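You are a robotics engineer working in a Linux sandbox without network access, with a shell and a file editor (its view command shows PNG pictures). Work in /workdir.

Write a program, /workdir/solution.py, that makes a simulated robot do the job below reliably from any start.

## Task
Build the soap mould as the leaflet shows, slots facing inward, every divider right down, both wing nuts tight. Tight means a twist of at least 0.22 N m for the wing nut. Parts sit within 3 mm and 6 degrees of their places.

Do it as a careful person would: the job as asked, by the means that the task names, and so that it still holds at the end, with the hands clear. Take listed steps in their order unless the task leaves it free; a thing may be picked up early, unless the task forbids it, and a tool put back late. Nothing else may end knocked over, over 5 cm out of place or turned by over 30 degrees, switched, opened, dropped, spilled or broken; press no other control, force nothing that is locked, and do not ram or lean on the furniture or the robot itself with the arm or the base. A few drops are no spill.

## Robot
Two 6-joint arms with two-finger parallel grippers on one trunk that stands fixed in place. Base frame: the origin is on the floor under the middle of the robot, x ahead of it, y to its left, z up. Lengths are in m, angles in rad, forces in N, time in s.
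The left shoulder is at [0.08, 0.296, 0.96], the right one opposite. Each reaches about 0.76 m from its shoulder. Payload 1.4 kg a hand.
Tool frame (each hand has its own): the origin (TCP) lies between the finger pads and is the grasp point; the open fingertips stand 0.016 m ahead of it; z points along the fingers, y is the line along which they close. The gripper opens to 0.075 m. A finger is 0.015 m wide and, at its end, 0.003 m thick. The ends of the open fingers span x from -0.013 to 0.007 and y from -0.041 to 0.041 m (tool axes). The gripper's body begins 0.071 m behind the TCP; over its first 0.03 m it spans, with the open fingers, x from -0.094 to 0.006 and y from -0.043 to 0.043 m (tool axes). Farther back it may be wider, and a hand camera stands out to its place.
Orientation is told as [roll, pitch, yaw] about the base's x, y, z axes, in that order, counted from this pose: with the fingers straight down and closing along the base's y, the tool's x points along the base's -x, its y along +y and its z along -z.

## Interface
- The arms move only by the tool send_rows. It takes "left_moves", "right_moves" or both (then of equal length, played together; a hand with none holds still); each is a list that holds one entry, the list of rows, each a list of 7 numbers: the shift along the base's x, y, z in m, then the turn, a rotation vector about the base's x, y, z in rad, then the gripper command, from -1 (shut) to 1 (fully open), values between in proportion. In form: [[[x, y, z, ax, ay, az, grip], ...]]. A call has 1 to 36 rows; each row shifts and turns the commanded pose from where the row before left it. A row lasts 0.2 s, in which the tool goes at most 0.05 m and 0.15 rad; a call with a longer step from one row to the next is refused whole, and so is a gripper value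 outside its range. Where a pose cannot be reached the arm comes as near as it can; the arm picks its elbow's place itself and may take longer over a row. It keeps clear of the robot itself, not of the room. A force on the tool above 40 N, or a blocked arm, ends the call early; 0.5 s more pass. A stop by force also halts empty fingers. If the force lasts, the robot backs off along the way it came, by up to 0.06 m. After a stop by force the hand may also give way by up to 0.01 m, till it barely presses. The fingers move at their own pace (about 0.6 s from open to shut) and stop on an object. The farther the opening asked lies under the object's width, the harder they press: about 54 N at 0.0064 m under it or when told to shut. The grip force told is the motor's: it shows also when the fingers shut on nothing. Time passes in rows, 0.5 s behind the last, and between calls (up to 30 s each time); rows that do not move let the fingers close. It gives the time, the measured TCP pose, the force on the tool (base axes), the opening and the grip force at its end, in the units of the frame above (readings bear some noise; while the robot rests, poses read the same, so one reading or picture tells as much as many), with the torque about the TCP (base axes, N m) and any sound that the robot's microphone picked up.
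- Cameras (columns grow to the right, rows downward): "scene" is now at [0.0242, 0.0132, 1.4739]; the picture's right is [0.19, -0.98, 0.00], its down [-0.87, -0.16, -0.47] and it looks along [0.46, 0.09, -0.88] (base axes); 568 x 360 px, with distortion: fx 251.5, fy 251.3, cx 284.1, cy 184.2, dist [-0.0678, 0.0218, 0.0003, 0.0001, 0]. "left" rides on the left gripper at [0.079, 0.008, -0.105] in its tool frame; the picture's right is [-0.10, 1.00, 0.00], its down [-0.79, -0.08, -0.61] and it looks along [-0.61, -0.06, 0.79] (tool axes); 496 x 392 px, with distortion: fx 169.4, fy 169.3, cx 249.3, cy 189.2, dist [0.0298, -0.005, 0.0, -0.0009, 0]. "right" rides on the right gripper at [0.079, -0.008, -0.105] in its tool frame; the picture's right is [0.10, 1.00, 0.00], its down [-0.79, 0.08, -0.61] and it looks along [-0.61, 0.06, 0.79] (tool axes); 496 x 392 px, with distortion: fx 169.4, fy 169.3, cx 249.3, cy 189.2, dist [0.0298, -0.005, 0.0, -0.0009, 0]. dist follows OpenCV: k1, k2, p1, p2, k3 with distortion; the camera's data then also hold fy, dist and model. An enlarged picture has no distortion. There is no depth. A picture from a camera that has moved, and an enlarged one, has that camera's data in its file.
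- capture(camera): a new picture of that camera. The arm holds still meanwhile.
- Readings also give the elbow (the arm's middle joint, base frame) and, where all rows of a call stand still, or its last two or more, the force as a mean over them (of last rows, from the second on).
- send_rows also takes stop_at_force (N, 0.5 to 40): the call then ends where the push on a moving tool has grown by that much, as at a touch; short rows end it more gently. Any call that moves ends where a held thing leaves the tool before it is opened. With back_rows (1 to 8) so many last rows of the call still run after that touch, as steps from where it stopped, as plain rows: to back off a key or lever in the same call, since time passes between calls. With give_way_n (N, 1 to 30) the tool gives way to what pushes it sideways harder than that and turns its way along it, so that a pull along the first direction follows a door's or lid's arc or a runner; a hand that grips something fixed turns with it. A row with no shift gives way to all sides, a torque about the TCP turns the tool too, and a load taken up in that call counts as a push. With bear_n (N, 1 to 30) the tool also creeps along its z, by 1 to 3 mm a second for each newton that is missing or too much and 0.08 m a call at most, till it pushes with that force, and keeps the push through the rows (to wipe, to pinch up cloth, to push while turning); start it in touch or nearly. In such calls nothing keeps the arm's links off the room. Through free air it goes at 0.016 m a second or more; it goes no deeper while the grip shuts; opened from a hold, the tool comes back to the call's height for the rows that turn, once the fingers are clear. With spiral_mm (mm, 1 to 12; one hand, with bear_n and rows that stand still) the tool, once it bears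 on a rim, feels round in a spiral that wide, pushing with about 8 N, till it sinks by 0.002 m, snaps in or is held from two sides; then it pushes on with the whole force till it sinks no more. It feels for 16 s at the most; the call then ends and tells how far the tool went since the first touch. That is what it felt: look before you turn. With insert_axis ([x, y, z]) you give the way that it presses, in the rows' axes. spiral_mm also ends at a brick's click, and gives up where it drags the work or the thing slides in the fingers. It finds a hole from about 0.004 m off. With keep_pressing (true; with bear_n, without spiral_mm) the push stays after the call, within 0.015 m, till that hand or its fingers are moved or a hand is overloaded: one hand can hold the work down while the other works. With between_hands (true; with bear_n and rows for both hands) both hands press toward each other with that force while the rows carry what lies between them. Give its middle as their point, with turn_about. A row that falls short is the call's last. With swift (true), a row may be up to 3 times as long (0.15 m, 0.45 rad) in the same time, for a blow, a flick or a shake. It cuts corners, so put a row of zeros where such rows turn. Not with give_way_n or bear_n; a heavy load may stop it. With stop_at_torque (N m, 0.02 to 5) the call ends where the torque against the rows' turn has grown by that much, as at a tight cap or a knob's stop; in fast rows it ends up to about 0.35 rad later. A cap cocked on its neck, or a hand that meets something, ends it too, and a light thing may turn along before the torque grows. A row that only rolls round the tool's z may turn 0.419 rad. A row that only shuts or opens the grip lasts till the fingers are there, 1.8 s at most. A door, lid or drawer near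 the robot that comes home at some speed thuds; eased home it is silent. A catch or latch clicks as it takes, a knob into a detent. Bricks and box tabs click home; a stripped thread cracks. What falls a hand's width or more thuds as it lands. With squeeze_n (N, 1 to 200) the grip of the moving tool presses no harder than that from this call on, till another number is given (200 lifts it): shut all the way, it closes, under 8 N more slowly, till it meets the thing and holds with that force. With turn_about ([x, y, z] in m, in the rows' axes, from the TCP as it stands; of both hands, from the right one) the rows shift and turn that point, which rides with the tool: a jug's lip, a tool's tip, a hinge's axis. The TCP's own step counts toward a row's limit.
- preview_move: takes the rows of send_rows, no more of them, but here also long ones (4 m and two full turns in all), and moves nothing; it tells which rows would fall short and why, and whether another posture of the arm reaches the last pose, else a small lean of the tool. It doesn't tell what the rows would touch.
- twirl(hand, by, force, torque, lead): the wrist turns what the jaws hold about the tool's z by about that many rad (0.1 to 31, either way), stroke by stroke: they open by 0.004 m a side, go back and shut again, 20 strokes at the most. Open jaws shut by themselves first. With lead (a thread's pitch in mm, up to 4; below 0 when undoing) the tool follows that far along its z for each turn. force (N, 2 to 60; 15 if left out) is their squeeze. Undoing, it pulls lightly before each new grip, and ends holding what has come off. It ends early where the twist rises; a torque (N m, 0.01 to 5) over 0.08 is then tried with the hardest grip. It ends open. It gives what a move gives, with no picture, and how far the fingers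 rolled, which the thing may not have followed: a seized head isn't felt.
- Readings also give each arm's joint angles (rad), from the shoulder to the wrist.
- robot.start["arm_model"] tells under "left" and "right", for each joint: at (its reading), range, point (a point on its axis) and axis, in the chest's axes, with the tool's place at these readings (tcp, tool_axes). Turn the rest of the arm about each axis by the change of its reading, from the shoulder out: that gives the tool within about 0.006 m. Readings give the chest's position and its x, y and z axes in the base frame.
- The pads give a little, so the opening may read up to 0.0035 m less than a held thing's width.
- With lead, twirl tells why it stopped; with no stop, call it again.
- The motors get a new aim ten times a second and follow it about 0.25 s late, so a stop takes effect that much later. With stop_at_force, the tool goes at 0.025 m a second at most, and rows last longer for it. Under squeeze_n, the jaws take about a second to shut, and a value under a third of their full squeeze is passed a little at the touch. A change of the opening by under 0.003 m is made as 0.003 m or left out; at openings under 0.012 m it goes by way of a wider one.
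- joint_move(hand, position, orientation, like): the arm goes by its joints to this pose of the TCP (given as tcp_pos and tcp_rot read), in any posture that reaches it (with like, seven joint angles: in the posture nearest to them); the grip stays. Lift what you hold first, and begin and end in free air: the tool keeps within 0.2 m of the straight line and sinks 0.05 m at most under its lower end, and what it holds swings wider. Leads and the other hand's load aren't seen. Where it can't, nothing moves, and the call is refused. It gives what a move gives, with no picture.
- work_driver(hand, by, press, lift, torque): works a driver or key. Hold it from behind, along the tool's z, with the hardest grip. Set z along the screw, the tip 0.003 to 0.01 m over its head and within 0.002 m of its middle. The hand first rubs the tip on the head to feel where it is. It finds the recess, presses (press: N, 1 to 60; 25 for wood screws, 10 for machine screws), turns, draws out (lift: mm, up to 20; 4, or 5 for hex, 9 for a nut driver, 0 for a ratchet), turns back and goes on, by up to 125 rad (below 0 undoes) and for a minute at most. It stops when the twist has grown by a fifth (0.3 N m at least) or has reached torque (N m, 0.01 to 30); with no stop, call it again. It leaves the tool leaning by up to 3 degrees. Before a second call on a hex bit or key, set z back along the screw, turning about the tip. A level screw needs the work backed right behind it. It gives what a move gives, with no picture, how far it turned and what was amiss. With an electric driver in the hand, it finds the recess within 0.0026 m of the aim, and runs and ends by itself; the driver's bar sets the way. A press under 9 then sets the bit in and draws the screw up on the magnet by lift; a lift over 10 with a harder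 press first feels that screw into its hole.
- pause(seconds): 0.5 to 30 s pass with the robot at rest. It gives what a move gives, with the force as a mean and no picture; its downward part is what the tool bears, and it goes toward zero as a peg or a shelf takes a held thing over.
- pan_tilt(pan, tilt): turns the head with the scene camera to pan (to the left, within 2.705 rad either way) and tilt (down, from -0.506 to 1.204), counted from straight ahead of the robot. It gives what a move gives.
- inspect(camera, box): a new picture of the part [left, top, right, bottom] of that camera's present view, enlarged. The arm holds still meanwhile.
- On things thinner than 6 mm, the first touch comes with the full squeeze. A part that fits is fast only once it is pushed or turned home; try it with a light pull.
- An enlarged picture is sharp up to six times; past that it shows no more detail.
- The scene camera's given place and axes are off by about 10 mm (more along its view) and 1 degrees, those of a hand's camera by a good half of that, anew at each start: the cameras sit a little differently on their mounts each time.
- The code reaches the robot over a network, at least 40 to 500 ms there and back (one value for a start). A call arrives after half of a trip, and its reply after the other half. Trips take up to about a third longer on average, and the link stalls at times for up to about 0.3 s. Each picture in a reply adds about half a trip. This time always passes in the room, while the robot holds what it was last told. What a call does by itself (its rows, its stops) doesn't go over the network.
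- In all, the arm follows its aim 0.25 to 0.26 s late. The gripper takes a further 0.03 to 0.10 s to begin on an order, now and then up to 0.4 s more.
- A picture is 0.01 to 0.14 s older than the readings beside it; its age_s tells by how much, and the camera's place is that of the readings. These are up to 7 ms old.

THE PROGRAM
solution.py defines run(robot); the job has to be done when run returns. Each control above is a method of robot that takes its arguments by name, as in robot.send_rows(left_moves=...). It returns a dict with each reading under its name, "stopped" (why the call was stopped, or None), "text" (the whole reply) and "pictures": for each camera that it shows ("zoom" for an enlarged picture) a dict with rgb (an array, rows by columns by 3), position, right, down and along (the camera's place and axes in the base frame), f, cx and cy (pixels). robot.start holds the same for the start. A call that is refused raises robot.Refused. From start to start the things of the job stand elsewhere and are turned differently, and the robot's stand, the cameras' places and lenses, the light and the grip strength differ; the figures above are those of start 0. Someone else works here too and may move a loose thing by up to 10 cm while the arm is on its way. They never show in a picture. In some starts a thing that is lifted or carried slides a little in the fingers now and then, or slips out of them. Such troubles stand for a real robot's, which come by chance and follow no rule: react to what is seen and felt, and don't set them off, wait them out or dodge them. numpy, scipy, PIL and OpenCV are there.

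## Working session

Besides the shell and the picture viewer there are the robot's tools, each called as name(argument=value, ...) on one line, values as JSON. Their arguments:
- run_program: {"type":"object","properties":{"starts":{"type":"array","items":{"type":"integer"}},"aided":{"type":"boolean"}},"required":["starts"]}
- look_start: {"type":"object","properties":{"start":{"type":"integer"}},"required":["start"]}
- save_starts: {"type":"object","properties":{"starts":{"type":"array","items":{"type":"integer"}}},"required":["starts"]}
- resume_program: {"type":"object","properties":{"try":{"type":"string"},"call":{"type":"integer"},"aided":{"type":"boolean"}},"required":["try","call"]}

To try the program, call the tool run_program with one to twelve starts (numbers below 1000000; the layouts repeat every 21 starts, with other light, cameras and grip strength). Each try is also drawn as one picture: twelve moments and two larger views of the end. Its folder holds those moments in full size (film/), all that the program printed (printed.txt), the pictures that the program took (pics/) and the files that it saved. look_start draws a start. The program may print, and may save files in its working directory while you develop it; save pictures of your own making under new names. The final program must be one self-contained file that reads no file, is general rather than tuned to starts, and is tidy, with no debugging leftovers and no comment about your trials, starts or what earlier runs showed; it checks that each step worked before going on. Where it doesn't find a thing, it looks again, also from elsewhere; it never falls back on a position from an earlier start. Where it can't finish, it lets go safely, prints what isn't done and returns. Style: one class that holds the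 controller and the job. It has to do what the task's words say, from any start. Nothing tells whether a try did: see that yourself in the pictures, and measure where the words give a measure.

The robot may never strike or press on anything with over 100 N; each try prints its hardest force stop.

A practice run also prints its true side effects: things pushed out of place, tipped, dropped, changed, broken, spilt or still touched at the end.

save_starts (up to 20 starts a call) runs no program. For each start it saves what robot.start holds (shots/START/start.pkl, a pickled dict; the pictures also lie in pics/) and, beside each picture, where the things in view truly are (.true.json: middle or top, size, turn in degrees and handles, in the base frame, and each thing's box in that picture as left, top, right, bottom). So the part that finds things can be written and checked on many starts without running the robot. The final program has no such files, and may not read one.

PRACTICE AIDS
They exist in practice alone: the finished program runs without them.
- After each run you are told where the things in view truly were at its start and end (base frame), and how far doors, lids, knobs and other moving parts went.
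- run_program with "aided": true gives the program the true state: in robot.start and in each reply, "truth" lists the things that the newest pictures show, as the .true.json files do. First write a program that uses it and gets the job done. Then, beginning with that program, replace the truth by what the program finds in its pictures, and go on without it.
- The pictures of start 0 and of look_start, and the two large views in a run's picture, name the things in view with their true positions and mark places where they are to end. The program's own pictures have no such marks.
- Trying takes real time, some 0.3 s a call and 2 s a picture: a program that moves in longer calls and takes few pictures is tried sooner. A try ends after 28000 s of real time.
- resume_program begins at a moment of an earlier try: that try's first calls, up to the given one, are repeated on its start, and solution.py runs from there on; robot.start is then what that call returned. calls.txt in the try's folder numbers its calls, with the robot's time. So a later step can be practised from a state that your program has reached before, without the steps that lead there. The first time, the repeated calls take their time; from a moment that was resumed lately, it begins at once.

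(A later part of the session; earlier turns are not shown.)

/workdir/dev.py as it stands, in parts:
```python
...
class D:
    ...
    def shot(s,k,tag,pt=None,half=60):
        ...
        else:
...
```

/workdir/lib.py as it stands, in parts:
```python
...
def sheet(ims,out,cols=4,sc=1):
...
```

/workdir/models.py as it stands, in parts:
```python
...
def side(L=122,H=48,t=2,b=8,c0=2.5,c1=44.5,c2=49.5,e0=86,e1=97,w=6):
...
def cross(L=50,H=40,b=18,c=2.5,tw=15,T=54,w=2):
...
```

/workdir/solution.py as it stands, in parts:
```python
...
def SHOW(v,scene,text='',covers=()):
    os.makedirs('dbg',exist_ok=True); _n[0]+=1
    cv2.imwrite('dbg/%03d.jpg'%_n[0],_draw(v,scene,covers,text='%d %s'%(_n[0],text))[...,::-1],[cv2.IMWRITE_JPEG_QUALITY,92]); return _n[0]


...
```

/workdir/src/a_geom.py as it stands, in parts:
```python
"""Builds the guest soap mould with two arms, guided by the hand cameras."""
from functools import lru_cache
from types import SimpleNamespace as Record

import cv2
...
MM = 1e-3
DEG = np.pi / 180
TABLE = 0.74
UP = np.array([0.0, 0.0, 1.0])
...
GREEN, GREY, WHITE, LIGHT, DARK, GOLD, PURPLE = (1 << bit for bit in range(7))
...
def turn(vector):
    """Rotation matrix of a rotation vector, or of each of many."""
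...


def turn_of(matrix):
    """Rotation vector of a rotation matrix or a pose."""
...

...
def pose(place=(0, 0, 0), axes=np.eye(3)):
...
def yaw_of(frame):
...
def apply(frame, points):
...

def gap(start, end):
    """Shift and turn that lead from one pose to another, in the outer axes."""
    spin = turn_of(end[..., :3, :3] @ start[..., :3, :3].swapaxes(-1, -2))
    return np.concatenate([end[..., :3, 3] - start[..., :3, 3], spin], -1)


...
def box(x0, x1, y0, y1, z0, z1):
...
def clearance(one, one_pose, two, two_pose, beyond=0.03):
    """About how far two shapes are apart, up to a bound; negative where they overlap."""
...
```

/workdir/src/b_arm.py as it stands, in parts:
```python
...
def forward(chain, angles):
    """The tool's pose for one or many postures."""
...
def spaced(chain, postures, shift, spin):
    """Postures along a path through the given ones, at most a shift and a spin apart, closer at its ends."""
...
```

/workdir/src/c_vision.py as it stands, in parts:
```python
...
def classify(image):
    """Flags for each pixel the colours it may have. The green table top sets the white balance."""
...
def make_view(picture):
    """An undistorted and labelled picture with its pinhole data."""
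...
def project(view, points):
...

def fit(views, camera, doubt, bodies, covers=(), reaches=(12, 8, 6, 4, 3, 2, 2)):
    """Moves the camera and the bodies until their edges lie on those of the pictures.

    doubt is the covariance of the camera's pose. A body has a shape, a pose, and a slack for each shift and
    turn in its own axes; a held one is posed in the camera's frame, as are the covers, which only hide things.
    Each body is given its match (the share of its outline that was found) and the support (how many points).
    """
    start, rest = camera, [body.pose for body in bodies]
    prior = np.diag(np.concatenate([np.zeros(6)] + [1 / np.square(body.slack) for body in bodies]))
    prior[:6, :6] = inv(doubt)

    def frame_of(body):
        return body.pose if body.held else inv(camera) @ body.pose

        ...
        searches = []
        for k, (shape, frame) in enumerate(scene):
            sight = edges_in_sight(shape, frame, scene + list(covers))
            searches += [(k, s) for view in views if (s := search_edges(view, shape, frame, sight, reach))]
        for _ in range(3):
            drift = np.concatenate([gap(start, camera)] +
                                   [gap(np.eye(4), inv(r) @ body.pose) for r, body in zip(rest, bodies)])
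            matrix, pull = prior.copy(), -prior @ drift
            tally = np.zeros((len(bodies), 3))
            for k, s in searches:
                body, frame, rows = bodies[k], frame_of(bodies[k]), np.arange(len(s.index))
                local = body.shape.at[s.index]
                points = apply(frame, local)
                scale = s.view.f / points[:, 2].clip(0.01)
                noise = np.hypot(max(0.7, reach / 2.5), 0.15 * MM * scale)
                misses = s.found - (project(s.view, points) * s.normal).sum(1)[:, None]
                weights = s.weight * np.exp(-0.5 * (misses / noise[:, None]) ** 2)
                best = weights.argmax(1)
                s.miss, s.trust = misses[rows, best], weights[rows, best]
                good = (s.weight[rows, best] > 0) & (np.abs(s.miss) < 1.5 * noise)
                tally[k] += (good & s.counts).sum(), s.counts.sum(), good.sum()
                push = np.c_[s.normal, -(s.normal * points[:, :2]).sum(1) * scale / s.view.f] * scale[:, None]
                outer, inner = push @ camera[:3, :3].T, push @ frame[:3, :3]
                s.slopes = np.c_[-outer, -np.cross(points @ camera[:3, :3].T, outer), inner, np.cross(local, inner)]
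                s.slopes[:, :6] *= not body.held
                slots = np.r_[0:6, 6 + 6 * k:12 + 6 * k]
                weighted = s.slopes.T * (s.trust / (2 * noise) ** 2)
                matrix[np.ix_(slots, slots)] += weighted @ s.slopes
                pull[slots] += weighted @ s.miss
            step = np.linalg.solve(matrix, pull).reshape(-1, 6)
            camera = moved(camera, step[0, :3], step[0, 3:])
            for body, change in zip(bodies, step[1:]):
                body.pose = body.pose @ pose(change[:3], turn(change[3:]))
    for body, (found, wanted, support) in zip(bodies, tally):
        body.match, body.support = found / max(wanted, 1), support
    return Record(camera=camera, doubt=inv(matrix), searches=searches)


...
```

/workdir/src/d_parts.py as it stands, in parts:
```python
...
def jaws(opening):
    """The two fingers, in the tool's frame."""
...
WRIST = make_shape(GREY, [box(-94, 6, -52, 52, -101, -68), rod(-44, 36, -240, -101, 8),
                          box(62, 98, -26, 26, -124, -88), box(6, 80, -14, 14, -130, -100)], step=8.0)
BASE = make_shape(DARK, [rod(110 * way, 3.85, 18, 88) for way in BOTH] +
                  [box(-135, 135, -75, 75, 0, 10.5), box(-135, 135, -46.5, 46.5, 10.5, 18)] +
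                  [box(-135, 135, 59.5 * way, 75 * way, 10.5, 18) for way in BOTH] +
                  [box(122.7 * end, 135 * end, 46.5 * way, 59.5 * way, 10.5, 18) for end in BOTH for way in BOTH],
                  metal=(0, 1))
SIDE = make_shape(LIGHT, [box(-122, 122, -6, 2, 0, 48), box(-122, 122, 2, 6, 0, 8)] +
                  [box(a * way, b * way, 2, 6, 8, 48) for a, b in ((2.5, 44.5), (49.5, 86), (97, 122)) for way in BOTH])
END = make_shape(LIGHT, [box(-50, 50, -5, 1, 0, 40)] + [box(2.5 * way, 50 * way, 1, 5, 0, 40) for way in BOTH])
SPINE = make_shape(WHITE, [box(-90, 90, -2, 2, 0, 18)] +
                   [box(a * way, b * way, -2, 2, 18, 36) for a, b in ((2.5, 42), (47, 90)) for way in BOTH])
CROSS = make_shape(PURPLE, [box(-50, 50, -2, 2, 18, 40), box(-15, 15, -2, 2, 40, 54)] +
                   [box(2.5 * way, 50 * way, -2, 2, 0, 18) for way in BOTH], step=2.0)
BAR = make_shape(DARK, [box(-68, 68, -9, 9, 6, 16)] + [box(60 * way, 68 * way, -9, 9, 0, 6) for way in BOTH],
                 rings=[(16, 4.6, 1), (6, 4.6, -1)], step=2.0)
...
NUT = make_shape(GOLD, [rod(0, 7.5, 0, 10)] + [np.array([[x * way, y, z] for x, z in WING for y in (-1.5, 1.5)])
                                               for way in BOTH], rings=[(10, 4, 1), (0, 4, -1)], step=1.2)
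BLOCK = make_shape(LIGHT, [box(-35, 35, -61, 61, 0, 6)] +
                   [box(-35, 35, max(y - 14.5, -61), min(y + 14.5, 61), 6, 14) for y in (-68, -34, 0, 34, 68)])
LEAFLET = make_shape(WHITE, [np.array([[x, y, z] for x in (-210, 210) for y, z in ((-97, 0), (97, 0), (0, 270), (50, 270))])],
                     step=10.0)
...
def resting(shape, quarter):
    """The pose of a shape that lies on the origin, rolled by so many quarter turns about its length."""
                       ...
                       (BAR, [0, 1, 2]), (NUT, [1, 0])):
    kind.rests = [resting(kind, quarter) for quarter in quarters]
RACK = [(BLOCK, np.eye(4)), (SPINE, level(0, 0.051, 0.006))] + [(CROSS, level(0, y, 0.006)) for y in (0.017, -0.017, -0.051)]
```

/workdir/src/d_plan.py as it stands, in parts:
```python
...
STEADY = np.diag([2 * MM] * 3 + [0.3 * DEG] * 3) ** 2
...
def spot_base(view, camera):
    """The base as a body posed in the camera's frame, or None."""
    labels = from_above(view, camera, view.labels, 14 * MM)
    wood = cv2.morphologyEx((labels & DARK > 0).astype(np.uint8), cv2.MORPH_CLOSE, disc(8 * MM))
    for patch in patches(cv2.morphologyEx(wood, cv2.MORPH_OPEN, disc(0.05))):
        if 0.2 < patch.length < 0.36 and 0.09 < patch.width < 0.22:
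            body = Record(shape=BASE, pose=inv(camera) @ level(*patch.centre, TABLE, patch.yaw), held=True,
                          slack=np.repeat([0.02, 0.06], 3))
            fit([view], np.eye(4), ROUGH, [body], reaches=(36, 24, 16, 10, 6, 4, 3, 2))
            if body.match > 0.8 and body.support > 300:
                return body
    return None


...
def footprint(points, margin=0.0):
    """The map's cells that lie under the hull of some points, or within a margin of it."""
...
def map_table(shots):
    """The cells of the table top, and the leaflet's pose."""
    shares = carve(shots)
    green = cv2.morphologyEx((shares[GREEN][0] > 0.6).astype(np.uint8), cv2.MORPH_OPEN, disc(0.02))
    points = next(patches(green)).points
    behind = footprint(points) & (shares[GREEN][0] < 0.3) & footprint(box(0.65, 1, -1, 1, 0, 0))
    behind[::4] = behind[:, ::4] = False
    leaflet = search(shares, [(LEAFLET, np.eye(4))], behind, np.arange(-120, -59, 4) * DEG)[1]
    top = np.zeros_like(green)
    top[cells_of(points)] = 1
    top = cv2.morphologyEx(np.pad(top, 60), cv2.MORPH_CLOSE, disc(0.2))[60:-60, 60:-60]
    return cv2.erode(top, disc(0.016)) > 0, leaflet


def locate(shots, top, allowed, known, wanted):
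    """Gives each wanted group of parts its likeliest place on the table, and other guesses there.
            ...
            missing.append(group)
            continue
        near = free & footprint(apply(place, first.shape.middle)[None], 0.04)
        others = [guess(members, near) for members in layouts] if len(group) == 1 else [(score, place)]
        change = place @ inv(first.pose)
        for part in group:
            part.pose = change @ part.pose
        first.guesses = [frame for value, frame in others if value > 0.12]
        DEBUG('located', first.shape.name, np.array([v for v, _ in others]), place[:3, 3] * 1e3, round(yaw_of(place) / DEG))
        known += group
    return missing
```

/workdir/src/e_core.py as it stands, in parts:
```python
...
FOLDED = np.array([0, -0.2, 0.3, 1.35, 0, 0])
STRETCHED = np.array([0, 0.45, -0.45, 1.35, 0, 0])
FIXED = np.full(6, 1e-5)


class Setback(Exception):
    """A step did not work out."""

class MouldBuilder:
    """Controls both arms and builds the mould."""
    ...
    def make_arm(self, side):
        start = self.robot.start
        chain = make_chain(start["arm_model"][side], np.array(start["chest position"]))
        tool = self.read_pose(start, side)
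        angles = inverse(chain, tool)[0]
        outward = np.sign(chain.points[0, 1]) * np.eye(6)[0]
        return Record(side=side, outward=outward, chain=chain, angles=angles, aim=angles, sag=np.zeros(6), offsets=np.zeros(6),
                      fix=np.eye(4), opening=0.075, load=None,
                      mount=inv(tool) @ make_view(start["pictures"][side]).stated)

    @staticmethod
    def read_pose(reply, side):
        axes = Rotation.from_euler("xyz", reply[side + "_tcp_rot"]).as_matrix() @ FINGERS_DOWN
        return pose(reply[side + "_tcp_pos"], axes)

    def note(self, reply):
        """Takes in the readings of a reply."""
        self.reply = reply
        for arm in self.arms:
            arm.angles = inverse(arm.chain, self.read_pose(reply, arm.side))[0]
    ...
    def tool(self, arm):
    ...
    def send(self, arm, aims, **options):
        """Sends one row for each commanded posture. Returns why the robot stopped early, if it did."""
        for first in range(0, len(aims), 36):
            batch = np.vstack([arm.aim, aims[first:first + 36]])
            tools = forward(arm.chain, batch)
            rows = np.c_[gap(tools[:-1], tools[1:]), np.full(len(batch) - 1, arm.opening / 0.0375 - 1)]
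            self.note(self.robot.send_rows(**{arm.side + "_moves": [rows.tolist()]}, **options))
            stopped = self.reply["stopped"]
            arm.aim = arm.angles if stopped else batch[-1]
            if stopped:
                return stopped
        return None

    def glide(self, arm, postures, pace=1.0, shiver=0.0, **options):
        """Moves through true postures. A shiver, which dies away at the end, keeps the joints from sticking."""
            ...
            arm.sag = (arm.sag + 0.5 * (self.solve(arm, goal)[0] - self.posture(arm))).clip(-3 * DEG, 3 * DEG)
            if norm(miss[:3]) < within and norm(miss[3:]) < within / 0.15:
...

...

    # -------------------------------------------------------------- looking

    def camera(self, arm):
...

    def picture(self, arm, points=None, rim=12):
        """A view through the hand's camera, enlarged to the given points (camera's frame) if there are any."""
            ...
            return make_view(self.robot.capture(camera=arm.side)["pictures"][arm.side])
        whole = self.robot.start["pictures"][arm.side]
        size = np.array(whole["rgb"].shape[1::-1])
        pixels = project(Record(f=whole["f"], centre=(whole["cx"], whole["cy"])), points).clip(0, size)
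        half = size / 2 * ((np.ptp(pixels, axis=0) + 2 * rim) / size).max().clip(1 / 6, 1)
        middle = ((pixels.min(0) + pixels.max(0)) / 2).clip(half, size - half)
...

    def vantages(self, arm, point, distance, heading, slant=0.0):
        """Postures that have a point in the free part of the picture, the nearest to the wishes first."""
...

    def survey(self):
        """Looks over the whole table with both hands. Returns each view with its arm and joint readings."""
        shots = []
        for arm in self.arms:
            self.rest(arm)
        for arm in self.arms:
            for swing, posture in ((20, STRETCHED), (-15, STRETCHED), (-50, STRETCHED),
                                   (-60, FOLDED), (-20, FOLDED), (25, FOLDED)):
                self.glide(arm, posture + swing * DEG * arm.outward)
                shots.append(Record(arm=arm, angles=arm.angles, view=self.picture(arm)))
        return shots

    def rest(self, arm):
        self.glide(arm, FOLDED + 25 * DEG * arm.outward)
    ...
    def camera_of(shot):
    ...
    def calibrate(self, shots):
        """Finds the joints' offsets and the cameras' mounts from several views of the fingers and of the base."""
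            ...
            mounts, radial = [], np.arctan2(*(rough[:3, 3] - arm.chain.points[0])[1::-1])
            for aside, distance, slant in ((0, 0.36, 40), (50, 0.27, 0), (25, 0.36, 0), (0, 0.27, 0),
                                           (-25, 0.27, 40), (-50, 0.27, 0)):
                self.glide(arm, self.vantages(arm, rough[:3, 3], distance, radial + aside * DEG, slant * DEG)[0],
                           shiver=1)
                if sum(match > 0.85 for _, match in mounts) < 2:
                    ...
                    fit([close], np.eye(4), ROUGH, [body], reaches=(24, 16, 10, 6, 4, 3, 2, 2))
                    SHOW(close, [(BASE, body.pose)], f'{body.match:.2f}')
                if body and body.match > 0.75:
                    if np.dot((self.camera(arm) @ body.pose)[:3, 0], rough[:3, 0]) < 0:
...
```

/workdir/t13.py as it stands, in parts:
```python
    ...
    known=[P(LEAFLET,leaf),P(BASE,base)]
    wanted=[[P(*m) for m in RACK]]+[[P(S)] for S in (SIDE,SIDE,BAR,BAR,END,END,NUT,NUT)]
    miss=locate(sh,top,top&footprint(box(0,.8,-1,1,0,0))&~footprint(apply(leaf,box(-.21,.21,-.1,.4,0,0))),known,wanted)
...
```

View /workdir/v/m.png

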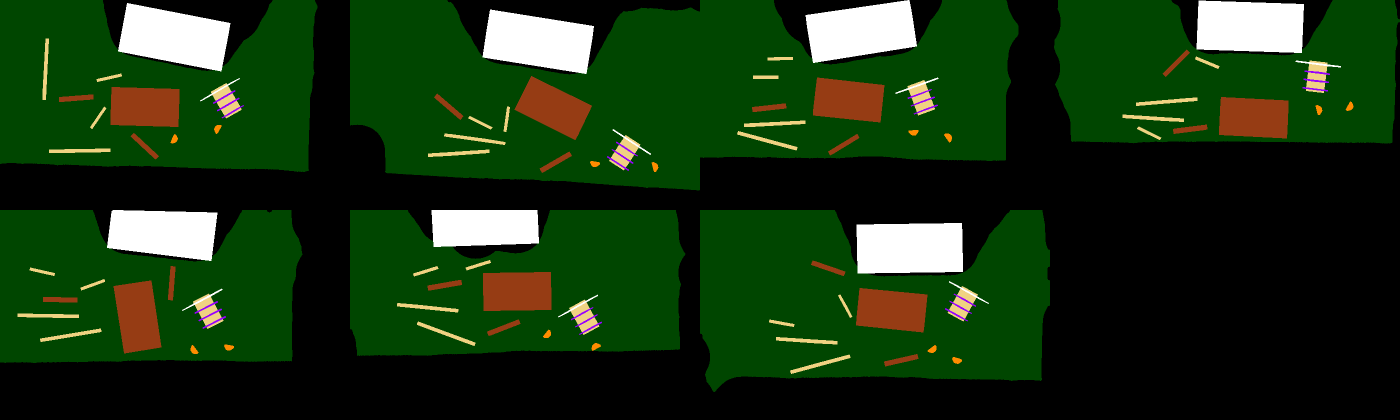

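```bash
cd /workdir && export OMP_NUM_THREADS=1 OPENBLAS_NUM_THREADS=1 && python3 - <<'E'
s=open('src/d_plan.py').read()
s=s.replace('''    behind = footprint(points) & (shares[GREEN][0] < 0.3) & footprint(box(0.65, 1, -1, 1, 0, 0))
''','''    far = footprint(points) & footprint(box(0.6, 1, -1, 1, 0, 0))
    behind = far & (shares[GREEN][0] < 0.3)
''').replace("top = np.zeros_like(green)","top = far.astype(np.uint8)")
s=s.replace('''        DEBUG('located', first.shape.name, np.array([v for v, _ in others]), place[:3, 3] * 1e3, round(yaw_of(place) / DEG))
''','''        DEBUG('located', first.shape.name, np.array([v for v, _ in others]), place[:3, 3] * 1e3, round(yaw_of(place) / DEG))
''')
open('src/d_plan.py','w').write(s)

s=open('src/a_geom.py').read()
s=s.replace('''def gap(start, end):''','''def raised(frames, height):
    return pose(UP * height) @ frames


def about(point, spin, shift=(0, 0, 0)):
    """The motion that turns about a point and then shifts."""
    return pose(np.add(point, shift), turn(spin)) @ pose(np.negative(point))


def gap(start, end):''')
open('src/a_geom.py','w').write(s)

s=open('src/e_core.py').read()
s=s.replace('''        return Record(side=side, outward=outward, chain=chain, angles=angles, aim=angles, sag=np.zeros(6), offsets=np.zeros(6),
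                      fix=np.eye(4), opening=0.075, load=None,
                      mount=inv(tool) @ make_view(start["pictures"][side]).stated)
''','''        view = make_view(start["pictures"][side])
        return Record(side=side, outward=outward, chain=chain, angles=angles, aim=angles, sag=np.zeros(6),
                      offsets=np.zeros(6), fix=np.eye(4), opening=WIDE_OPEN, load=None, resting=False,
                      mount=inv(tool) @ view.stated, lens=Record(f=view.f, centre=view.centre, size=view.size))
''')
s=s.replace('''        whole = self.robot.start["pictures"][arm.side]
        size = np.array(whole["rgb"].shape[1::-1])
        pixels = project(Record(f=whole["f"], centre=(whole["cx"], whole["cy"])), points).clip(0, size)
''','''        size = arm.lens.size
        pixels = project(arm.lens, points).clip(0, size)
''')
s=s.replace("arm.opening / 0.0375 - 1","2 * arm.opening / WIDE_OPEN - 1")
s=s.replace("FIXED = np.full(6, 1e-5)\n","CARRY = np.array([0, 0.1, 0.05, 1.35, 0, 0])\nWIDE_OPEN = 0.075\nASIDE = 0.69\n")
s=s.replace('''            stopped = self.reply["stopped"]
''','''            arm.resting, stopped = False, self.reply["stopped"]
''')
a=s.index('    def survey(self)'); b=s.index('    @staticmethod\n    def camera_of')
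s=s[:a]+'''    def survey(self):
        """Looks over the whole table with both hands. Returns each view with its arm and joint readings."""
        shots = []
        for arm in self.arms:
            self.rest(arm)
        for arm in self.arms:
            for swing, posture in ((20, STRETCHED), (-15, STRETCHED), (-50, STRETCHED),
                                   (-60, FOLDED), (-20, FOLDED), (25, FOLDED)):
                self.glide(arm, posture + swing * DEG * arm.outward)
                shots.append(Record(arm=arm, angles=arm.angles, view=self.picture(arm)))
        return shots

'''+s[b:]
s=s.replace('''    # -------------------------------------------------------------- looking
''','''    def other(self, arm):
        return self.arms[arm is self.arms[0]]

    @staticmethod
    def hand(tool, opening, load=None):
        """The shapes and poses of a hand and its load."""
        return [(jaws(round(opening / MM)), tool), (WRIST, tool)] + ([(load.shape, tool @ load.held)] if load else [])

    def things(self, *left_out):
        """The shapes and poses of what stands on the table."""
        loads = [arm.load for arm in self.arms if arm.load]
        return [(part.shape, part.pose) for part in self.parts if part not in loads and part not in left_out]

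    @staticmethod
    def room(members, things, enough=0.03):
        """How far some shapes stay from others, from the table and from the walls, up to a bound."""
        corners = np.vstack([apply(frame, shape.corners) for shape, frame in members])
        least = min(enough, corners[:, 2].min() - TABLE, ASIDE - np.abs(corners[:, 1]).max())
        for member, thing in product(members, things):
            least = clearance(*member, *thing, least) if least > 0 else least
        return least

    def travel(self, arm, goal, alone=True):
        """Moves to a posture, swinging as far up on the way as it takes to keep clear of everything."""
        other = self.other(arm)
        if alone:
            self.rest(other)
        things = self.things() + self.hand(self.tool(other), other.width, other.load)
        start, arm.fix = self.posture(arm), np.eye(4)

        def room_at(posture):
            return self.room(self.hand(forward(arm.chain, posture), arm.opening, arm.load), things)

        needed, ways = min(0.025, 0.8 * room_at(start), 0.8 * room_at(goal)), []
        for shares in sorted(product((0, 0.15, 0.4, 1), repeat=2), key=sum):
            vias = [end + share * (CARRY - end) * (0, 1, 1, 1, 1, 0) for end, share in zip((start, goal), shares)]
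            path = spaced(arm.chain, np.array([start, *vias, goal]), 0.025, 0.15)
            ways.append((min(map(room_at, path)), [*vias, goal]))
            if ways[-1][0] >= needed:
                break
        if stopped := self.glide(arm, max(ways, key=lambda way: way[0])[1], pace=0.7 if arm.load else 1):
            raise Setback(f"the {arm.side} arm was stopped on its way ({stopped})")

    def rest(self, arm):
        if not arm.resting:
            self.travel(arm, FOLDED + 25 * DEG * arm.outward, alone=False)
            arm.resting = True

    # -------------------------------------------------------------- looking
''')
s=s.replace('''                self.glide(arm, self.vantages(arm, rough[:3, 3], distance, radial + aside * DEG, slant * DEG)[0],
                           shiver=1)''','''                self.glide(arm, self.vantages(arm, rough[:3, 3], distance, radial + aside * DEG, slant * DEG)[0],
                           shiver=1)''')
s=s.replace('''                    SHOW(close, [(BASE, body.pose)], f'{body.match:.2f}')\n''','').replace("body.match > 0.75","body.match > 0.8")
s=s.replace('''((0, 0.36, 40), (50, 0.27, 0), (25, 0.36, 0), (0, 0.27, 0),
                                           (-25, 0.27, 40), (-50, 0.27, 0))''','''((0, 0.36, 40), (50, 0.3, 0), (25, 0.36, 0), (0, 0.3, 0),
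                                           (-25, 0.3, 40), (-50, 0.3, 0))''')
open('src/e_core.py','w').write(s.rstrip()+'\n')
s=open('src/a_geom.py').read()
s=s.replace("from functools import lru_cache\n","from functools import lru_cache\nfrom itertools import product\n")
open('src/a_geom.py','w').write(s)
E
cat > src/f_find.py <<'E'

    def add_part(self, shape, frame=np.eye(4), on=None):
        """on is the part that carries this one; guesses are the poses it may have until it has been examined."""
        part = Record(number=len(self.parts), shape=shape, pose=frame, on=on, held=None, guesses=[])
        self.parts.append(part)
        return part

    def group(self, part):
        """The part that stands on the table under this one, or itself, followed by all that it carries."""
        root = part.on or part
        return [root] + [other for other in self.parts if other.on is root]

    def take_stock(self):
        """Calibrates the arms and finds everything on the table."""
        shots = self.survey()
        base = self.calibrate(shots)
        self.top, leaflet = map_table([(shot.view, self.camera_of(shot)) for shot in shots])
        self.ground = self.top & footprint(box(0, 0.8, -ASIDE, ASIDE, 0, 0))
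        self.ground &= ~footprint(apply(leaflet, box(-0.21, 0.21, -0.095, 0.4, 0, 0)))
        known = [self.add_part(LEAFLET, leaflet), self.add_part(BASE, base)]
        self.base, self.block = known[1], self.add_part(BLOCK)
        for shape, frame in RACK:
            self.add_part(shape, frame, self.block)
        for shape in (SIDE, SIDE, BAR, BAR, END, END, NUT, NUT):
            self.add_part(shape)
        self.search_table(shots, known)

    def search_table(self, shots, known):
        """Finds all but the known parts in the shots, and looks again from other places for any that are missing."""
        wanted = [self.group(part) for part in self.parts if not part.on and part not in known]
        for x in (0.4, 0.62, None):
            views = [(shot.view, self.camera_of(shot)) for shot in shots]
            missing = locate(views, self.top, self.ground, known, wanted)
            if not missing:
                return
            for arm, y in product(self.arms if x else [], (0.45, 0.25, 0.05)):
                point = np.array([x, y * arm.outward[0], TABLE])
                self.rest(self.other(arm))
                self.glide(arm, self.vantages(arm, point, 0.32, 0)[0])
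                shots.append(Record(arm=arm, angles=arm.angles, view=self.picture(arm)))
        raise Setback(f"a {missing[0][0].shape.name} is nowhere to be seen")

    def match(self, arm, view, group, doubt, reaches):
        """Fits a group of parts, which may have shifted on the table, and the hand's load to a view."""
        camera, centre = self.camera(arm), apply(group[0].pose, group[0].shape.middle)
        shifts = np.c_[np.eye(6)[:, :2] * doubt[0], np.r_[np.cross(UP, camera[:3, 3] - centre), UP] * doubt[1]]
        bodies = [Record(shape=part.shape, pose=part.pose, held=False, slack=PLAY if part.on else FIXED) for part in group]
        if arm.load:
            bodies.append(Record(shape=arm.load.shape, pose=inv(arm.mount) @ arm.load.held, held=True, slack=IN_HAND))
        near = [thing for thing in self.things(*group) if norm(thing[1][:3, 3] - centre) < 0.25]
        covers = [(shape, inv(camera) @ frame) for shape, frame in near + self.hand(self.tool(arm), arm.width)[:1]]
        result = fit([view], camera, STEADY + shifts @ shifts.T, bodies, covers, reaches)
        change = camera @ inv(result.camera)
        result.shift = about(centre, UP * turn_of(change), (apply(change, centre) - centre) * (1, 1, 0))
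        result.fix, result.bodies = result.shift @ inv(change), bodies
        result.view, result.covers = view, covers
        return result

    def accept(self, arm, group, result):
        """Takes a match for true: what is level in it goes to the parts, the rest corrects the arm."""
        for part, body in zip(group, result.bodies):
            part.pose = result.shift @ body.pose
        arm.fix = result.fix @ arm.fix
        if arm.load:
            arm.load.held = arm.mount @ result.bodies[-1].pose

    def look(self, arm, part, points=None, doubt=(4 * MM, 1.5 * DEG)):
        """Measures a part that is about where it was, with its group and the load. Says whether it was there."""
        group = self.group(part)
        points = apply(inv(self.camera(arm)), apply(part.pose, part.shape.at) if points is None else points)
        distance = np.median(norm(points, axis=1))
        view = self.picture(arm, points, 6 + 2 * doubt[0] * arm.lens.f / distance)
        result = self.match(arm, view, group, doubt, narrowing(2.5 * doubt[0] * view.f / distance))
        REPORT(self, arm, 'look', part, result)
        body = result.bodies[group.index(part)]
        if body.match < 0.6 or body.support < 25:
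            return None
        self.accept(arm, group, result)
        return result

    def go_and_see(self, part, distance, aside=0.0, slant=20 * DEG):
        """Brings the nearer hand's camera over a part. Returns that arm."""
        point = apply(part.pose, part.shape.middle)
        arm = min(self.arms, key=lambda each: norm(point - each.chain.points[0]))
        radial, things = np.arctan2(*(point - arm.chain.points[0])[1::-1]), self.things()
        arm.fix, arm.opening = np.eye(4), WIDE_OPEN
        for posture in self.vantages(arm, point, distance, radial + aside, slant):
            if self.room(self.hand(forward(arm.chain, posture), WIDE_OPEN), things) >= 0.03:
                self.travel(arm, posture)
                return arm
        raise Setback(f"there is no place to look at the {part.shape.name} from")

    def examine(self, part):
        """Settles from close by how a part lies, out of its guesses and their look-alikes."""
        group, shape = self.group(part), part.shape
        layout = [inv(group[0].pose) @ member.pose for member in group]
        for aside in (0, 45 * DEG, -45 * DEG):
            arm = self.go_and_see(part, 0.17 + 0.5 * shape.high[0], aside)
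            guesses = part.guesses or [part.pose]
            for margin, yaws in ((0.02, shape.yaws), (0.004, shape.yaws[:2])):
                points = np.vstack([apply(inv(self.camera(arm)) @ member.pose, member.shape.at) for member in group])
                distance = np.median(norm(points, axis=1))
                view = self.picture(arm, points, 6 + margin * arm.lens.f / distance)
                results = []
                for guess, yaw in product(guesses, yaws):
                    frame = about(apply(guess, shape.middle), UP * yaw) @ guess
                    trial = [Record(**vars(member) | dict(pose=frame @ place)) for member, place in zip(group, layout)]
                    results.append(self.match(arm, view, trial, (margin / 2, 8 * margin),
                                              narrowing(margin * view.f / distance)))
                results.sort(key=lambda result: -sum(body.score for body in result.bodies))
                DEBUG('  scores', np.array([sum(body.score for body in result.bodies) for result in results[:8]]))
                REPORT(self, arm, 'examine', part, results[0])
                if results[0].bodies[0].match < 0.6:
                    break
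                self.accept(arm, group, results[0])
                guesses = [result.shift @ result.bodies[0].pose for result in results[:2]]
            else:
                part.guesses = []
                return
        raise Setback(f"the {shape.name} is not where it seemed to be")
E
python3 - <<'E'
s=open('/workdir/src/f_find.py').read()
s=s.replace("for thing in self.things(*group) if","for thing in self.things(*(self.parts[part.number] for part in group))\n                if")
open('/workdir/src/f_find.py','w').write(s)
s=open('/workdir/src/c_vision.py').read()
s=s.replace('''def fit(views,''','''def narrowing(pixels):
    """Search reaches that close in from an error of so many pixels."""
    return [round(reach) for reach in min(pixels, 50) * 0.62 ** np.arange(6) if reach > 4.5] + [4, 3, 2, 2]


def fit(views,''')
s=s.replace("tally = np.zeros((len(bodies), 3))","tally = np.zeros((len(bodies), 4))")
s=s.replace("s.counts.sum(), good.sum()\n","s.counts.sum(), good.sum(), (s.trust - 0.3).sum()\n")
s=s.replace('''    for body, (found, wanted, support) in zip(bodies, tally):
        body.match, body.support = found / max(wanted, 1), support
''','''    for body, (found, wanted, support, score) in zip(bodies, tally):
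        body.match, body.support, body.score = found / max(wanted, 1), support, score
''')
s=s.replace("Each body is given its match (the share of its outline that was found) and the support (how many points).","Each body is given its match (the share of its outline found), its support (the points found) and a score.")
open('/workdir/src/c_vision.py','w').write(s)
s=open('/workdir/src/d_parts.py').read()
s=s.replace("RACK = [(BLOCK, np.eye(4)), (SPINE","RACK = [(SPINE")
s=s.replace("    kind.rests = [resting(kind, quarter) for quarter in quarters]\n","""    kind.rests = [resting(kind, quarter) for quarter in quarters]
    kind.yaws = np.radians({GOLD: [0, 180, *range(30, 180, 30), *range(210, 360, 30)], LIGHT: [0, 180]}.get(kind.colour, [0]))
""")
s+='''
FIXED = np.full(6, 1e-5)
PLAY = np.array([0.7 * MM, 0.4 * MM, 0.4 * MM, 0.7 * DEG, 0.2 * DEG, 0.2 * DEG])
IN_HAND = np.array([1.5 * MM, 0.5 * MM, 1.5 * MM, 0.6 * DEG, 1.5 * DEG, 0.6 * DEG])
'''
open('/workdir/src/d_parts.py','w').write(s)
s=open('/workdir/t13.py').read()
s=s.replace("[[P(*m) for m in RACK]]","[[P(BLOCK)]+[P(*m) for m in RACK]]")
open('/workdir/t13.py','w').write(s)
E
cat > x/dbg.py <<'E'


import pickle,os,sys,time
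np.set_printoptions(precision=2,suppress=True,linewidth=200)
DEBUG=print
_n=[0]; _calls=[0]; KEEP=[]
_SHAPES=dict(BASE=BASE,SIDE=SIDE,END=END,SPINE=SPINE,CROSS=CROSS,BAR=BAR,NUT=NUT,BLOCK=BLOCK,LEAFLET=LEAFLET)
def _name(S): return next((k for k,v in _SHAPES.items() if v is S),None)
def _draw(v,scene,res=None,text=None):
    img=v.image.clip(0,255).astype(np.uint8)
    for k,s in res.searches:
        S,T=scene[k]; uv=project(v,apply(T,S.at[s.index]))
        for p,c,t in zip(uv,s.counts,s.trust):
            if abs(p).max()<5000: cv2.circle(img,tuple(int(round(x*8)) for x in p),6,((0,255,0) if t>.05 else (255,0,0)) if c else ((0,200,255) if t>.05 else (0,0,255)),-1,cv2.LINE_AA,3)
    if text: cv2.putText(img,text,(3,14),0,0.5,(255,255,0),1,cv2.LINE_AA)
    return img
def dev(T): g=gap(np.eye(4),T); return np.r_[g[:3]*1e3,g[3:]/DEG].round(1)
def REPORT(m,arm,what,part,r):
    os.makedirs('dbg',exist_ok=True); _n[0]+=1
    scene=[(b.shape,b.pose if b.held else inv(r.camera)@b.pose) for b in r.bodies]
    c=pose(apply(r.bodies[0].pose,r.bodies[0].shape.middle))
    print(f'#{_n[0]}',what,arm.side[0],_name(part.shape),f'z{r.view.f/arm.lens.f:.1f}',' '.join(f'{b.match:.2f}/{b.support:.0f}' for b in r.bodies),'shift',dev(inv(c)@r.shift@c)[[0,1,5]],'fix',dev(inv(c)@r.fix@c)[2:5],
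          *(['held',dev(inv(arm.load.held)@arm.mount@r.bodies[-1].pose)] if arm.load else []))
    cv2.imwrite('dbg/%03d.jpg'%_n[0],_draw(r.view,scene,r,'%d %s %s'%(_n[0],what,_name(part.shape)))[...,::-1],[cv2.IMWRITE_JPEG_QUALITY,90])
    with open('dbg/%03d.pkl'%_n[0],'wb') as f: _P(f).dump(dict(what=what,image=r.view.image.round().clip(0,255).astype(np.uint8),f=r.view.f,centre=r.view.centre,scene=scene,camera=r.camera,
          covers=[(S if _name(S) else round(arm.width*1e3),T) for S,T in r.covers],held=[b.held for b in r.bodies]))
class _P(pickle.Pickler):
    def persistent_id(self,o): return _name(o) if isinstance(o,Record) else None
class _U(pickle.Unpickler):
    def persistent_load(self,k): return _SHAPES[k]
class Counted:
    def __init__(s,r): s.r=r; s.start=r.start; s.Refused=r.Refused
    def __getattr__(s,k):
        def f(**kw): _calls[0]+=1; return getattr(s.r,k)(**kw)
        return f
def SAVE(m,name=''):
    d={k:v for k,v in vars(m).items() if k not in('robot','reply')}
    with open(f'state{_calls[0]}.pkl','wb') as f: _P(f).dump((d,_calls[0]))
    print('== saved',name,'call',_calls[0],'t',m.reply['time'])
def BEGIN(robot):
    """fresh builder, or the one saved at the moment this run resumes from"""
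    robot=Counted(robot)
    if robot.start['time']<0.5: return MouldBuilder(robot),True
    m=MouldBuilder.__new__(MouldBuilder); d,_calls[0]=_U(open(open('/workdir/x/resume.txt').read().strip(),'rb')).load()
    vars(m).update(d); m.robot=robot; m.note(robot.start); return m,False
E
cat > x/e4.py <<'E'
def run(robot):
    m,fresh=BEGIN(robot)
    if fresh: m.take_stock(); SAVE(m)
    for p in m.parts[2:]:
        if not p.on:
            m.examine(p)
            for aside,slant in ((60,50),(-60,50)):
                arm=m.go_and_see(p,0.18,aside*DEG,slant*DEG)
                pts=np.vstack([apply(q.pose,q.shape.at) for q in m.group(p)])
                m.look(arm,p,pts)
    SAVE(m)
E
python3 build.py x/e4.py
```

```text
(no output)
```

run_program(starts=[0])

```text
start 0: the program ran to its end; ended at 219 s after 135 calls; force stops 0; side effects: none; picture: runs/015_start0/film.png
truly, at the start (base frame, m): mould base middle [0.509, 0.13, 0.784], turned -90.0 degrees; long mould side middle [0.327, 0.382, 0.764], turned 92.0 degrees; short mould end middle [0.462, 0.316, 0.76], turned -31.0 degrees; clamp bar middle [0.351, 0.126, 0.748], turned 139.0 degrees; long mould side middle [0.65, 0.533, 0.764], turned 178.0 degrees; short mould end middle [0.625, 0.277, 0.76], turned -76.0 degrees; clamp bar middle [0.539, 0.411, 0.748], turned 6.0 degrees; long divider middle [0.584, -0.161, 0.764], turned -58.0 degrees; cross divider middle [0.498, -0.215, 0.773], turned -58.0 degrees; cross divider middle [0.526, -0.197, 0.773], turned -58.0 degrees; cross divider middle [0.555, -0.179, 0.773], turned -58.0 degrees; wing nut middle [0.384, 0.007, 0.747], turned 160.0 degrees; wing nut middle [0.429, -0.157, 0.747], turned -32.0 degrees; divider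 block middle [0.541, -0.188, 0.747], turned -58.0 degrees
truly, at the end (base frame, m): mould base middle [0.509, 0.13, 0.784], turned -90.0 degrees; long mould side middle [0.327, 0.382, 0.764], turned 92.0 degrees; short mould end middle [0.462, 0.316, 0.76], turned -31.0 degrees; clamp bar middle [0.351, 0.126, 0.748], turned 139.0 degrees; long mould side middle [0.65, 0.533, 0.764], turned 178.0 degrees; short mould end middle [0.625, 0.277, 0.76], turned -76.0 degrees; clamp bar middle [0.539, 0.411, 0.748], turned 6.0 degrees; long divider middle [0.584, -0.161, 0.764], turned -58.0 degrees; cross divider middle [0.498, -0.215, 0.773], turned -58.0 degrees; cross divider middle [0.526, -0.197, 0.773], turned -58.0 degrees; cross divider middle [0.555, -0.179, 0.773], turned -58.0 degrees; wing nut middle [0.384, 0.007, 0.747], turned 160.0 degrees; wing nut middle [0.429, -0.157, 0.747], turned -32.0 degrees; divider block middle [0.541, -0.188, 0.747], turned -58.0 degrees; leaflet middle [0.794, 0.028, 0.873], turned -100.0 degrees
 0.8 -0.7 -0.1] fix [ 1.4 -0.5  0.3]
#12 look l SIDE z2.1 0.97/288 shift [-1.4  2.1  0.3] fix [ 4.3 -0.7 -0.2]
  scores [86.69  8.07 -8.05]
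#13 examine l BAR z2.9 0.54/175 shift [-1.6 -0.6  0.2] fix [3.3 0.1 0. ]
  scores [121.84  85.48   4.08]
#14 examine l BAR z2.5 0.93/209 shift [-0.7  0.   0.4] fix [ 2.9  0.2 -0. ]
  scores [129.06  39.4 ]
#15 examine l BAR z3.0 0.86/211 shift [-0.  0.  0.] fix [0.1 0.1 0. ]
#16 look l BAR z2.9 0.83/235 shift [-0.4 -2.  -0.2] fix [ 2.9  0.4 -0.1]
#17 look l BAR z2.7 0.73/223 shift [0.7 2.4 0.3] fix [2.7 0.  0.2]
  scores [160.01 110.62   8.38]
#18 examine l BAR z2.9 0.97/253 shift [ 4.   7.1 -1.2] fix [ 4.3 -0.1 -0. ]
  scores [161.55  98.88]
#19 examine l BAR z3.5 0.98/255 shift [0.1 0.  0.1] fix [ 0.2 -0.2  0.1]
#20 look l BAR z2.6 0.84/241 shift [ 1.1 -1.7 -0.1] fix [ 3.2 -0.3  0.1]
#21 look l BAR z2.9 0.91/255 shift [ 0.1  1.1 -0.1] fix [ 4.6 -0.4 -0.1]
  scores [45.37 30.63 25.48 25.48 13.89 13.89]
#22 examine l END z3.5 0.74/105 shift [ 4.5  2.2 -0.8] fix [ 4.5 -0.1  0.1]
  scores [55.1  55.08 38.94 38.94]
#23 examine l END z4.5 0.66/100 shift [-0.3 -0.1  0.7] fix [-0.1 -0.1  0.3]
#24 look l END z4.5 0.81/123 shift [-0.7 -1.1  0.6] fix [4.4 0.2 0.1]
#25 look l END z3.7 1.00/148 shift [ 0.2  1.1 -0.5] fix [ 5.8 -0.3  0.4]
  scores [ 88.73  78.81  -4.49  -4.49 -14.44 -14.44]
#26 examine l END z2.7 1.00/148 shift [1.  2.9 2.6] fix [ 4.  -0.5  0.1]
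  scores [93.69 93.68 80.94 80.92]
#27 examine l END z3.3 1.00/148 shift [ 0.2  0.1 -0. ] fix [ 0.2 -0.2  0.1]
#28 look l END z3.6 0.74/109 shift [-0.9  0.5 -0.5] fix [ 4.5 -0.4  0.1]
#29 look l END z2.9 0.99/172 shift [0.1 0.1 0.4] fix [ 4.5 -0.3  0.1]
  scores [ 51.16  -8.32 -13.03 -22.77 -22.77 -23.31 -23.87 -23.87]
#30 examine l NUT z4.4 0.70/120 shift [-2.6 -0.4  2.8] fix [ 3.2 -0.1 -0.1]
  scores [ 43.34  -7.52 -35.35 -40.22]
#31 examine l NUT z6.0 0.62/115 shift [ 0.1 -0.2  0. ] fix [ 0.8 -0.1  0. ]
#32 look l NUT z5.9 0.71/112 shift [-0.8 -2.9  0.1] fix [ 0.6  0.1 -0.1]
#33 look r NUT z5.9 0.66/118 shift [ 1.9  4.  -0. ] fix [ 2.4 -0.1 -0.2]
  scores [ 38.46  38.28 -17.63 -17.82 -20.91 -21.61 -25.28 -26.1 ]
#34 examine r NUT z5.1 0.65/109 shift [-0.2  1.7  7.2] fix [ 2.   0.  -0.2]
  scores [ 34.55  34.21 -39.69 -40.66]
#35 examine r NUT z6.0 0.62/105 shift [ 0.  -0.1 -0.2] fix [ 0.2 -0.  -0.1]
#36 look r NUT z6.0 0.70/125 shift [-1.  -3.1  0.2] fix [ 2.8  0.3 -0. ]
#37 look r NUT z6.0 0.73/126 shift [ 0.8  5.2 -0.1] fix [ 3.  -0.  -0.1]
== saved  call 135 t 218.9
```

```bash
cd /workdir && head -36 runs/015_start0/printed.txt; cat > d.py <<'E'
import sys,glob,cv2,numpy as np
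run=glob.glob(f'runs/{int(sys.argv[1]):03d}_start{sys.argv[2]}')[0]; sc=float(sys.argv[3]); cols=int(sys.argv[4])
ims=[cv2.resize(cv2.imread(f'{run}/dbg/{int(k):03d}.jpg'),None,fx=sc,fy=sc,interpolation=cv2.INTER_AREA if sc<1 else cv2.INTER_CUBIC) for k in sys.argv[5:]]
cols=min(cols,len(ims)); h=max(i.shape[0] for i in ims);w=max(i.shape[1] for i in ims); W=np.zeros((h*((len(ims)+cols-1)//cols),w*cols,3),np.uint8)
for k,i in enumerate(ims): W[(k//cols)*h:(k//cols)*h+i.shape[0],(k%cols)*w:(k%cols)*w+i.shape[1]]=i
cv2.imwrite('v/m.png',W); print(W.shape)
E
python3 d.py 15 0 1 3 2 3 4 6 7 8 13 23 31
```

```text
cal 12 [510.5  123.76] 89.16851904701846 [0.77 1.66 0.68 0.91 0.82 0.61] [[-1.28  0.44 -0.29 -0.75  1.7   0.61 -0.33 -0.21  0.08 -0.51 -0.13  0.05]
 [ 0.4   0.73 -0.42  0.68 -3.07 -3.01 -0.15  0.1   0.12  0.15  0.01 -0.06]]
located divider block [0.43] [ 538. -196.  740.] -58
located long side [0.69 0.22 0.27] [330. 388. 740.] 92
located long side [0.46 0.3  0.29] [654. 524. 740.] -2
located clamp bar [0.78 0.6  0.79] [352. 122. 756.] -131
located clamp bar [0.52 0.47 0.47] [540. 402. 740.] -84
located short end [0.64 0.47 0.43] [626. 270. 740.] 103
located short end [0.66 0.4  0.38] [466. 310. 740.] 146
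located wing nut [0.56 0.33] [380.03  -6.91 747.57] 156
located wing nut [0.45 0.29] [ 434.27 -158.53  747.57] -40
== saved  call 68 t 93.2
  scores [410.36  82.53]
#1 examine r BLOCK z2.4 0.94/118 1.00/223 0.70/149 0.77/152 0.80/138 shift [ 0.7  0.1 -0.2] fix [6.  0.  0.4]
  scores [396.65 396.55  79.12  79.04]
#2 examine r BLOCK z2.8 0.84/112 0.99/216 0.68/145 0.80/154 0.80/140 shift [ 0.5  0.1 -0.1] fix [-0.1  0.   0.4]
#3 look r BLOCK z2.6 0.59/50 0.92/212 0.67/132 0.69/156 0.74/153 shift [ 1.5 -1.8 -0.1] fix [ 7.5 -0.   0.2]
#4 look r BLOCK z2.9 0.90/160 0.97/214 0.65/128 0.71/134 0.53/133 shift [ 0.7 -0.5 -0. ] fix [ 4.7  0.1 -0.4]
  scores [247.72 161.82  14.89  -0.07 -43.71 -47.08]
#5 examine l SIDE z2.0 1.00/453 shift [ 1.  -4.4 -0.6] fix [ 2.3 -0.4 -0.1]
  scores [243.64 243.62 163.14 163.12]
#6 examine l SIDE z2.2 1.00/446 shift [-0.4 -0.6  0.1] fix [-0.  -0.1 -0.1]
#7 look l SIDE z2.0 1.00/399 shift [ 1.6 -2.5  0. ] fix [ 2.4 -0.   0.1]
#8 look l SIDE z2.1 1.00/356 shift [-3.   6.2 -0. ] fix [ 3.2 -0.7  0. ]
  scores [197.38 126.41  17.88   6.6  -96.85 -98.96]
#9 examine l SIDE z1.8 0.99/354 shift [ 2.7  5.4 -0.4] fix [ 2.6 -0.5 -0. ]
  scores [200.01 199.39 133.33 133.03]
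#10 examine l SIDE z2.0 0.99/363 shift [ 0.2  0.  -0.1] fix [ 0.2 -0.2  0.1]
#11 look l SIDE z2.2 1.00/401 shift [ 0.8 -0.7 -0.1] fix [ 1.4 -0.5  0.3]
#12 look l SIDE z2.1 0.97/288 shift [-1.4  2.1  0.3] fix [ 4.3 -0.7 -0.2]
  scores [86.69  8.07 -8.05]
#13 examine l BAR z2.9 0.54/175 shift [-1.6 -0.6  0.2] fix [3.3 0.1 0. ]
  scores [121.84  85.48   4.08]
#14 examine l BAR z2.5 0.93/209 shift [-0.7  0.   0.4] fix [ 2.9  0.2 -0. ]
  scores [129.06  39.4 ]
#15 examine l BAR z3.0 0.86/211 shift [-0.  0.  0.] fix [0.1 0.1 0. ]
(1164, 1488, 3)
```

View /workdir/v/m.png

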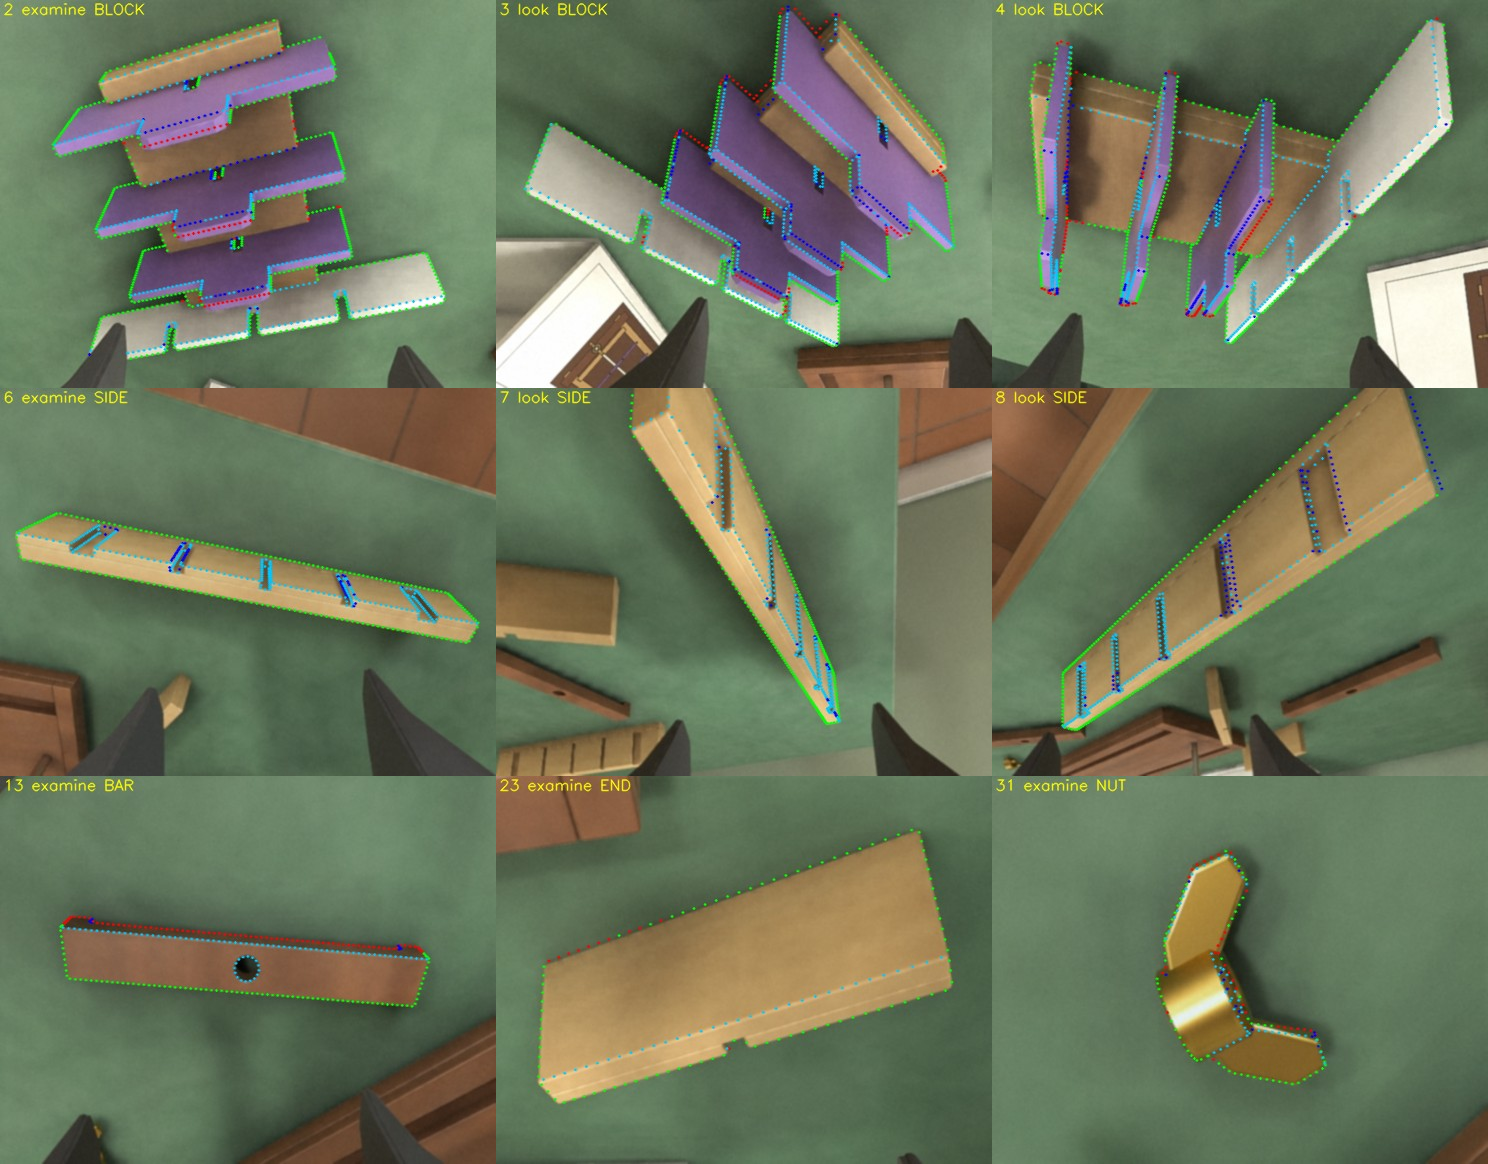

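```bash
cd /workdir && export OMP_NUM_THREADS=1 OPENBLAS_NUM_THREADS=1 && cat >> lib.py <<'E'

SHAPES=dict(BASE=BASE,SIDE=SIDE,END=END,SPINE=SPINE,CROSS=CROSS,BAR=BAR,NUT=NUT,BLOCK=BLOCK,LEAFLET=LEAFLET)
class _U(pickle.Unpickler):
    def persistent_load(self,k): return SHAPES[k]
def loaddbg(run,start,k):
    d=_U(open(f'/workdir/runs/{run:03d}_start{start}/dbg/{k:03d}.pkl','rb')).load(); im=d['image'].astype(np.float32)
    d['view']=Record(image=im,labels=classify(im),f=d['f'],centre=d['centre'],size=np.array(im.shape[1::-1]))
    d['covers']=[(jaws(S) if isinstance(S,int) else S,T) for S,T in d['covers']]
    return Record(**d)
def rectify(v,T,xr,zr,y,res=0.2):
    """image of the plane y=const of a part at T (cam frame), mm"""
    X,Z=np.meshgrid(np.arange(*xr,res),np.arange(zr[1],zr[0],-res)); P=np.stack([X,0*X+y,Z],-1)*1e-3
    uv=project(v,apply(T,P)).astype(np.float32); return cv2.remap(v.image,uv[...,0],uv[...,1],cv2.INTER_CUBIC).clip(0,255).astype(np.uint8)
E
python3 - <<'E'
from lib import *
ims=[cv2.resize(loaddbg(15,0,k).image,None,fx=1.5,fy=1.5,interpolation=cv2.INTER_CUBIC) for k in (3,8,25,21)]
sheet(ims,'v/m.png',2)
E
```

```text
(no output)
```

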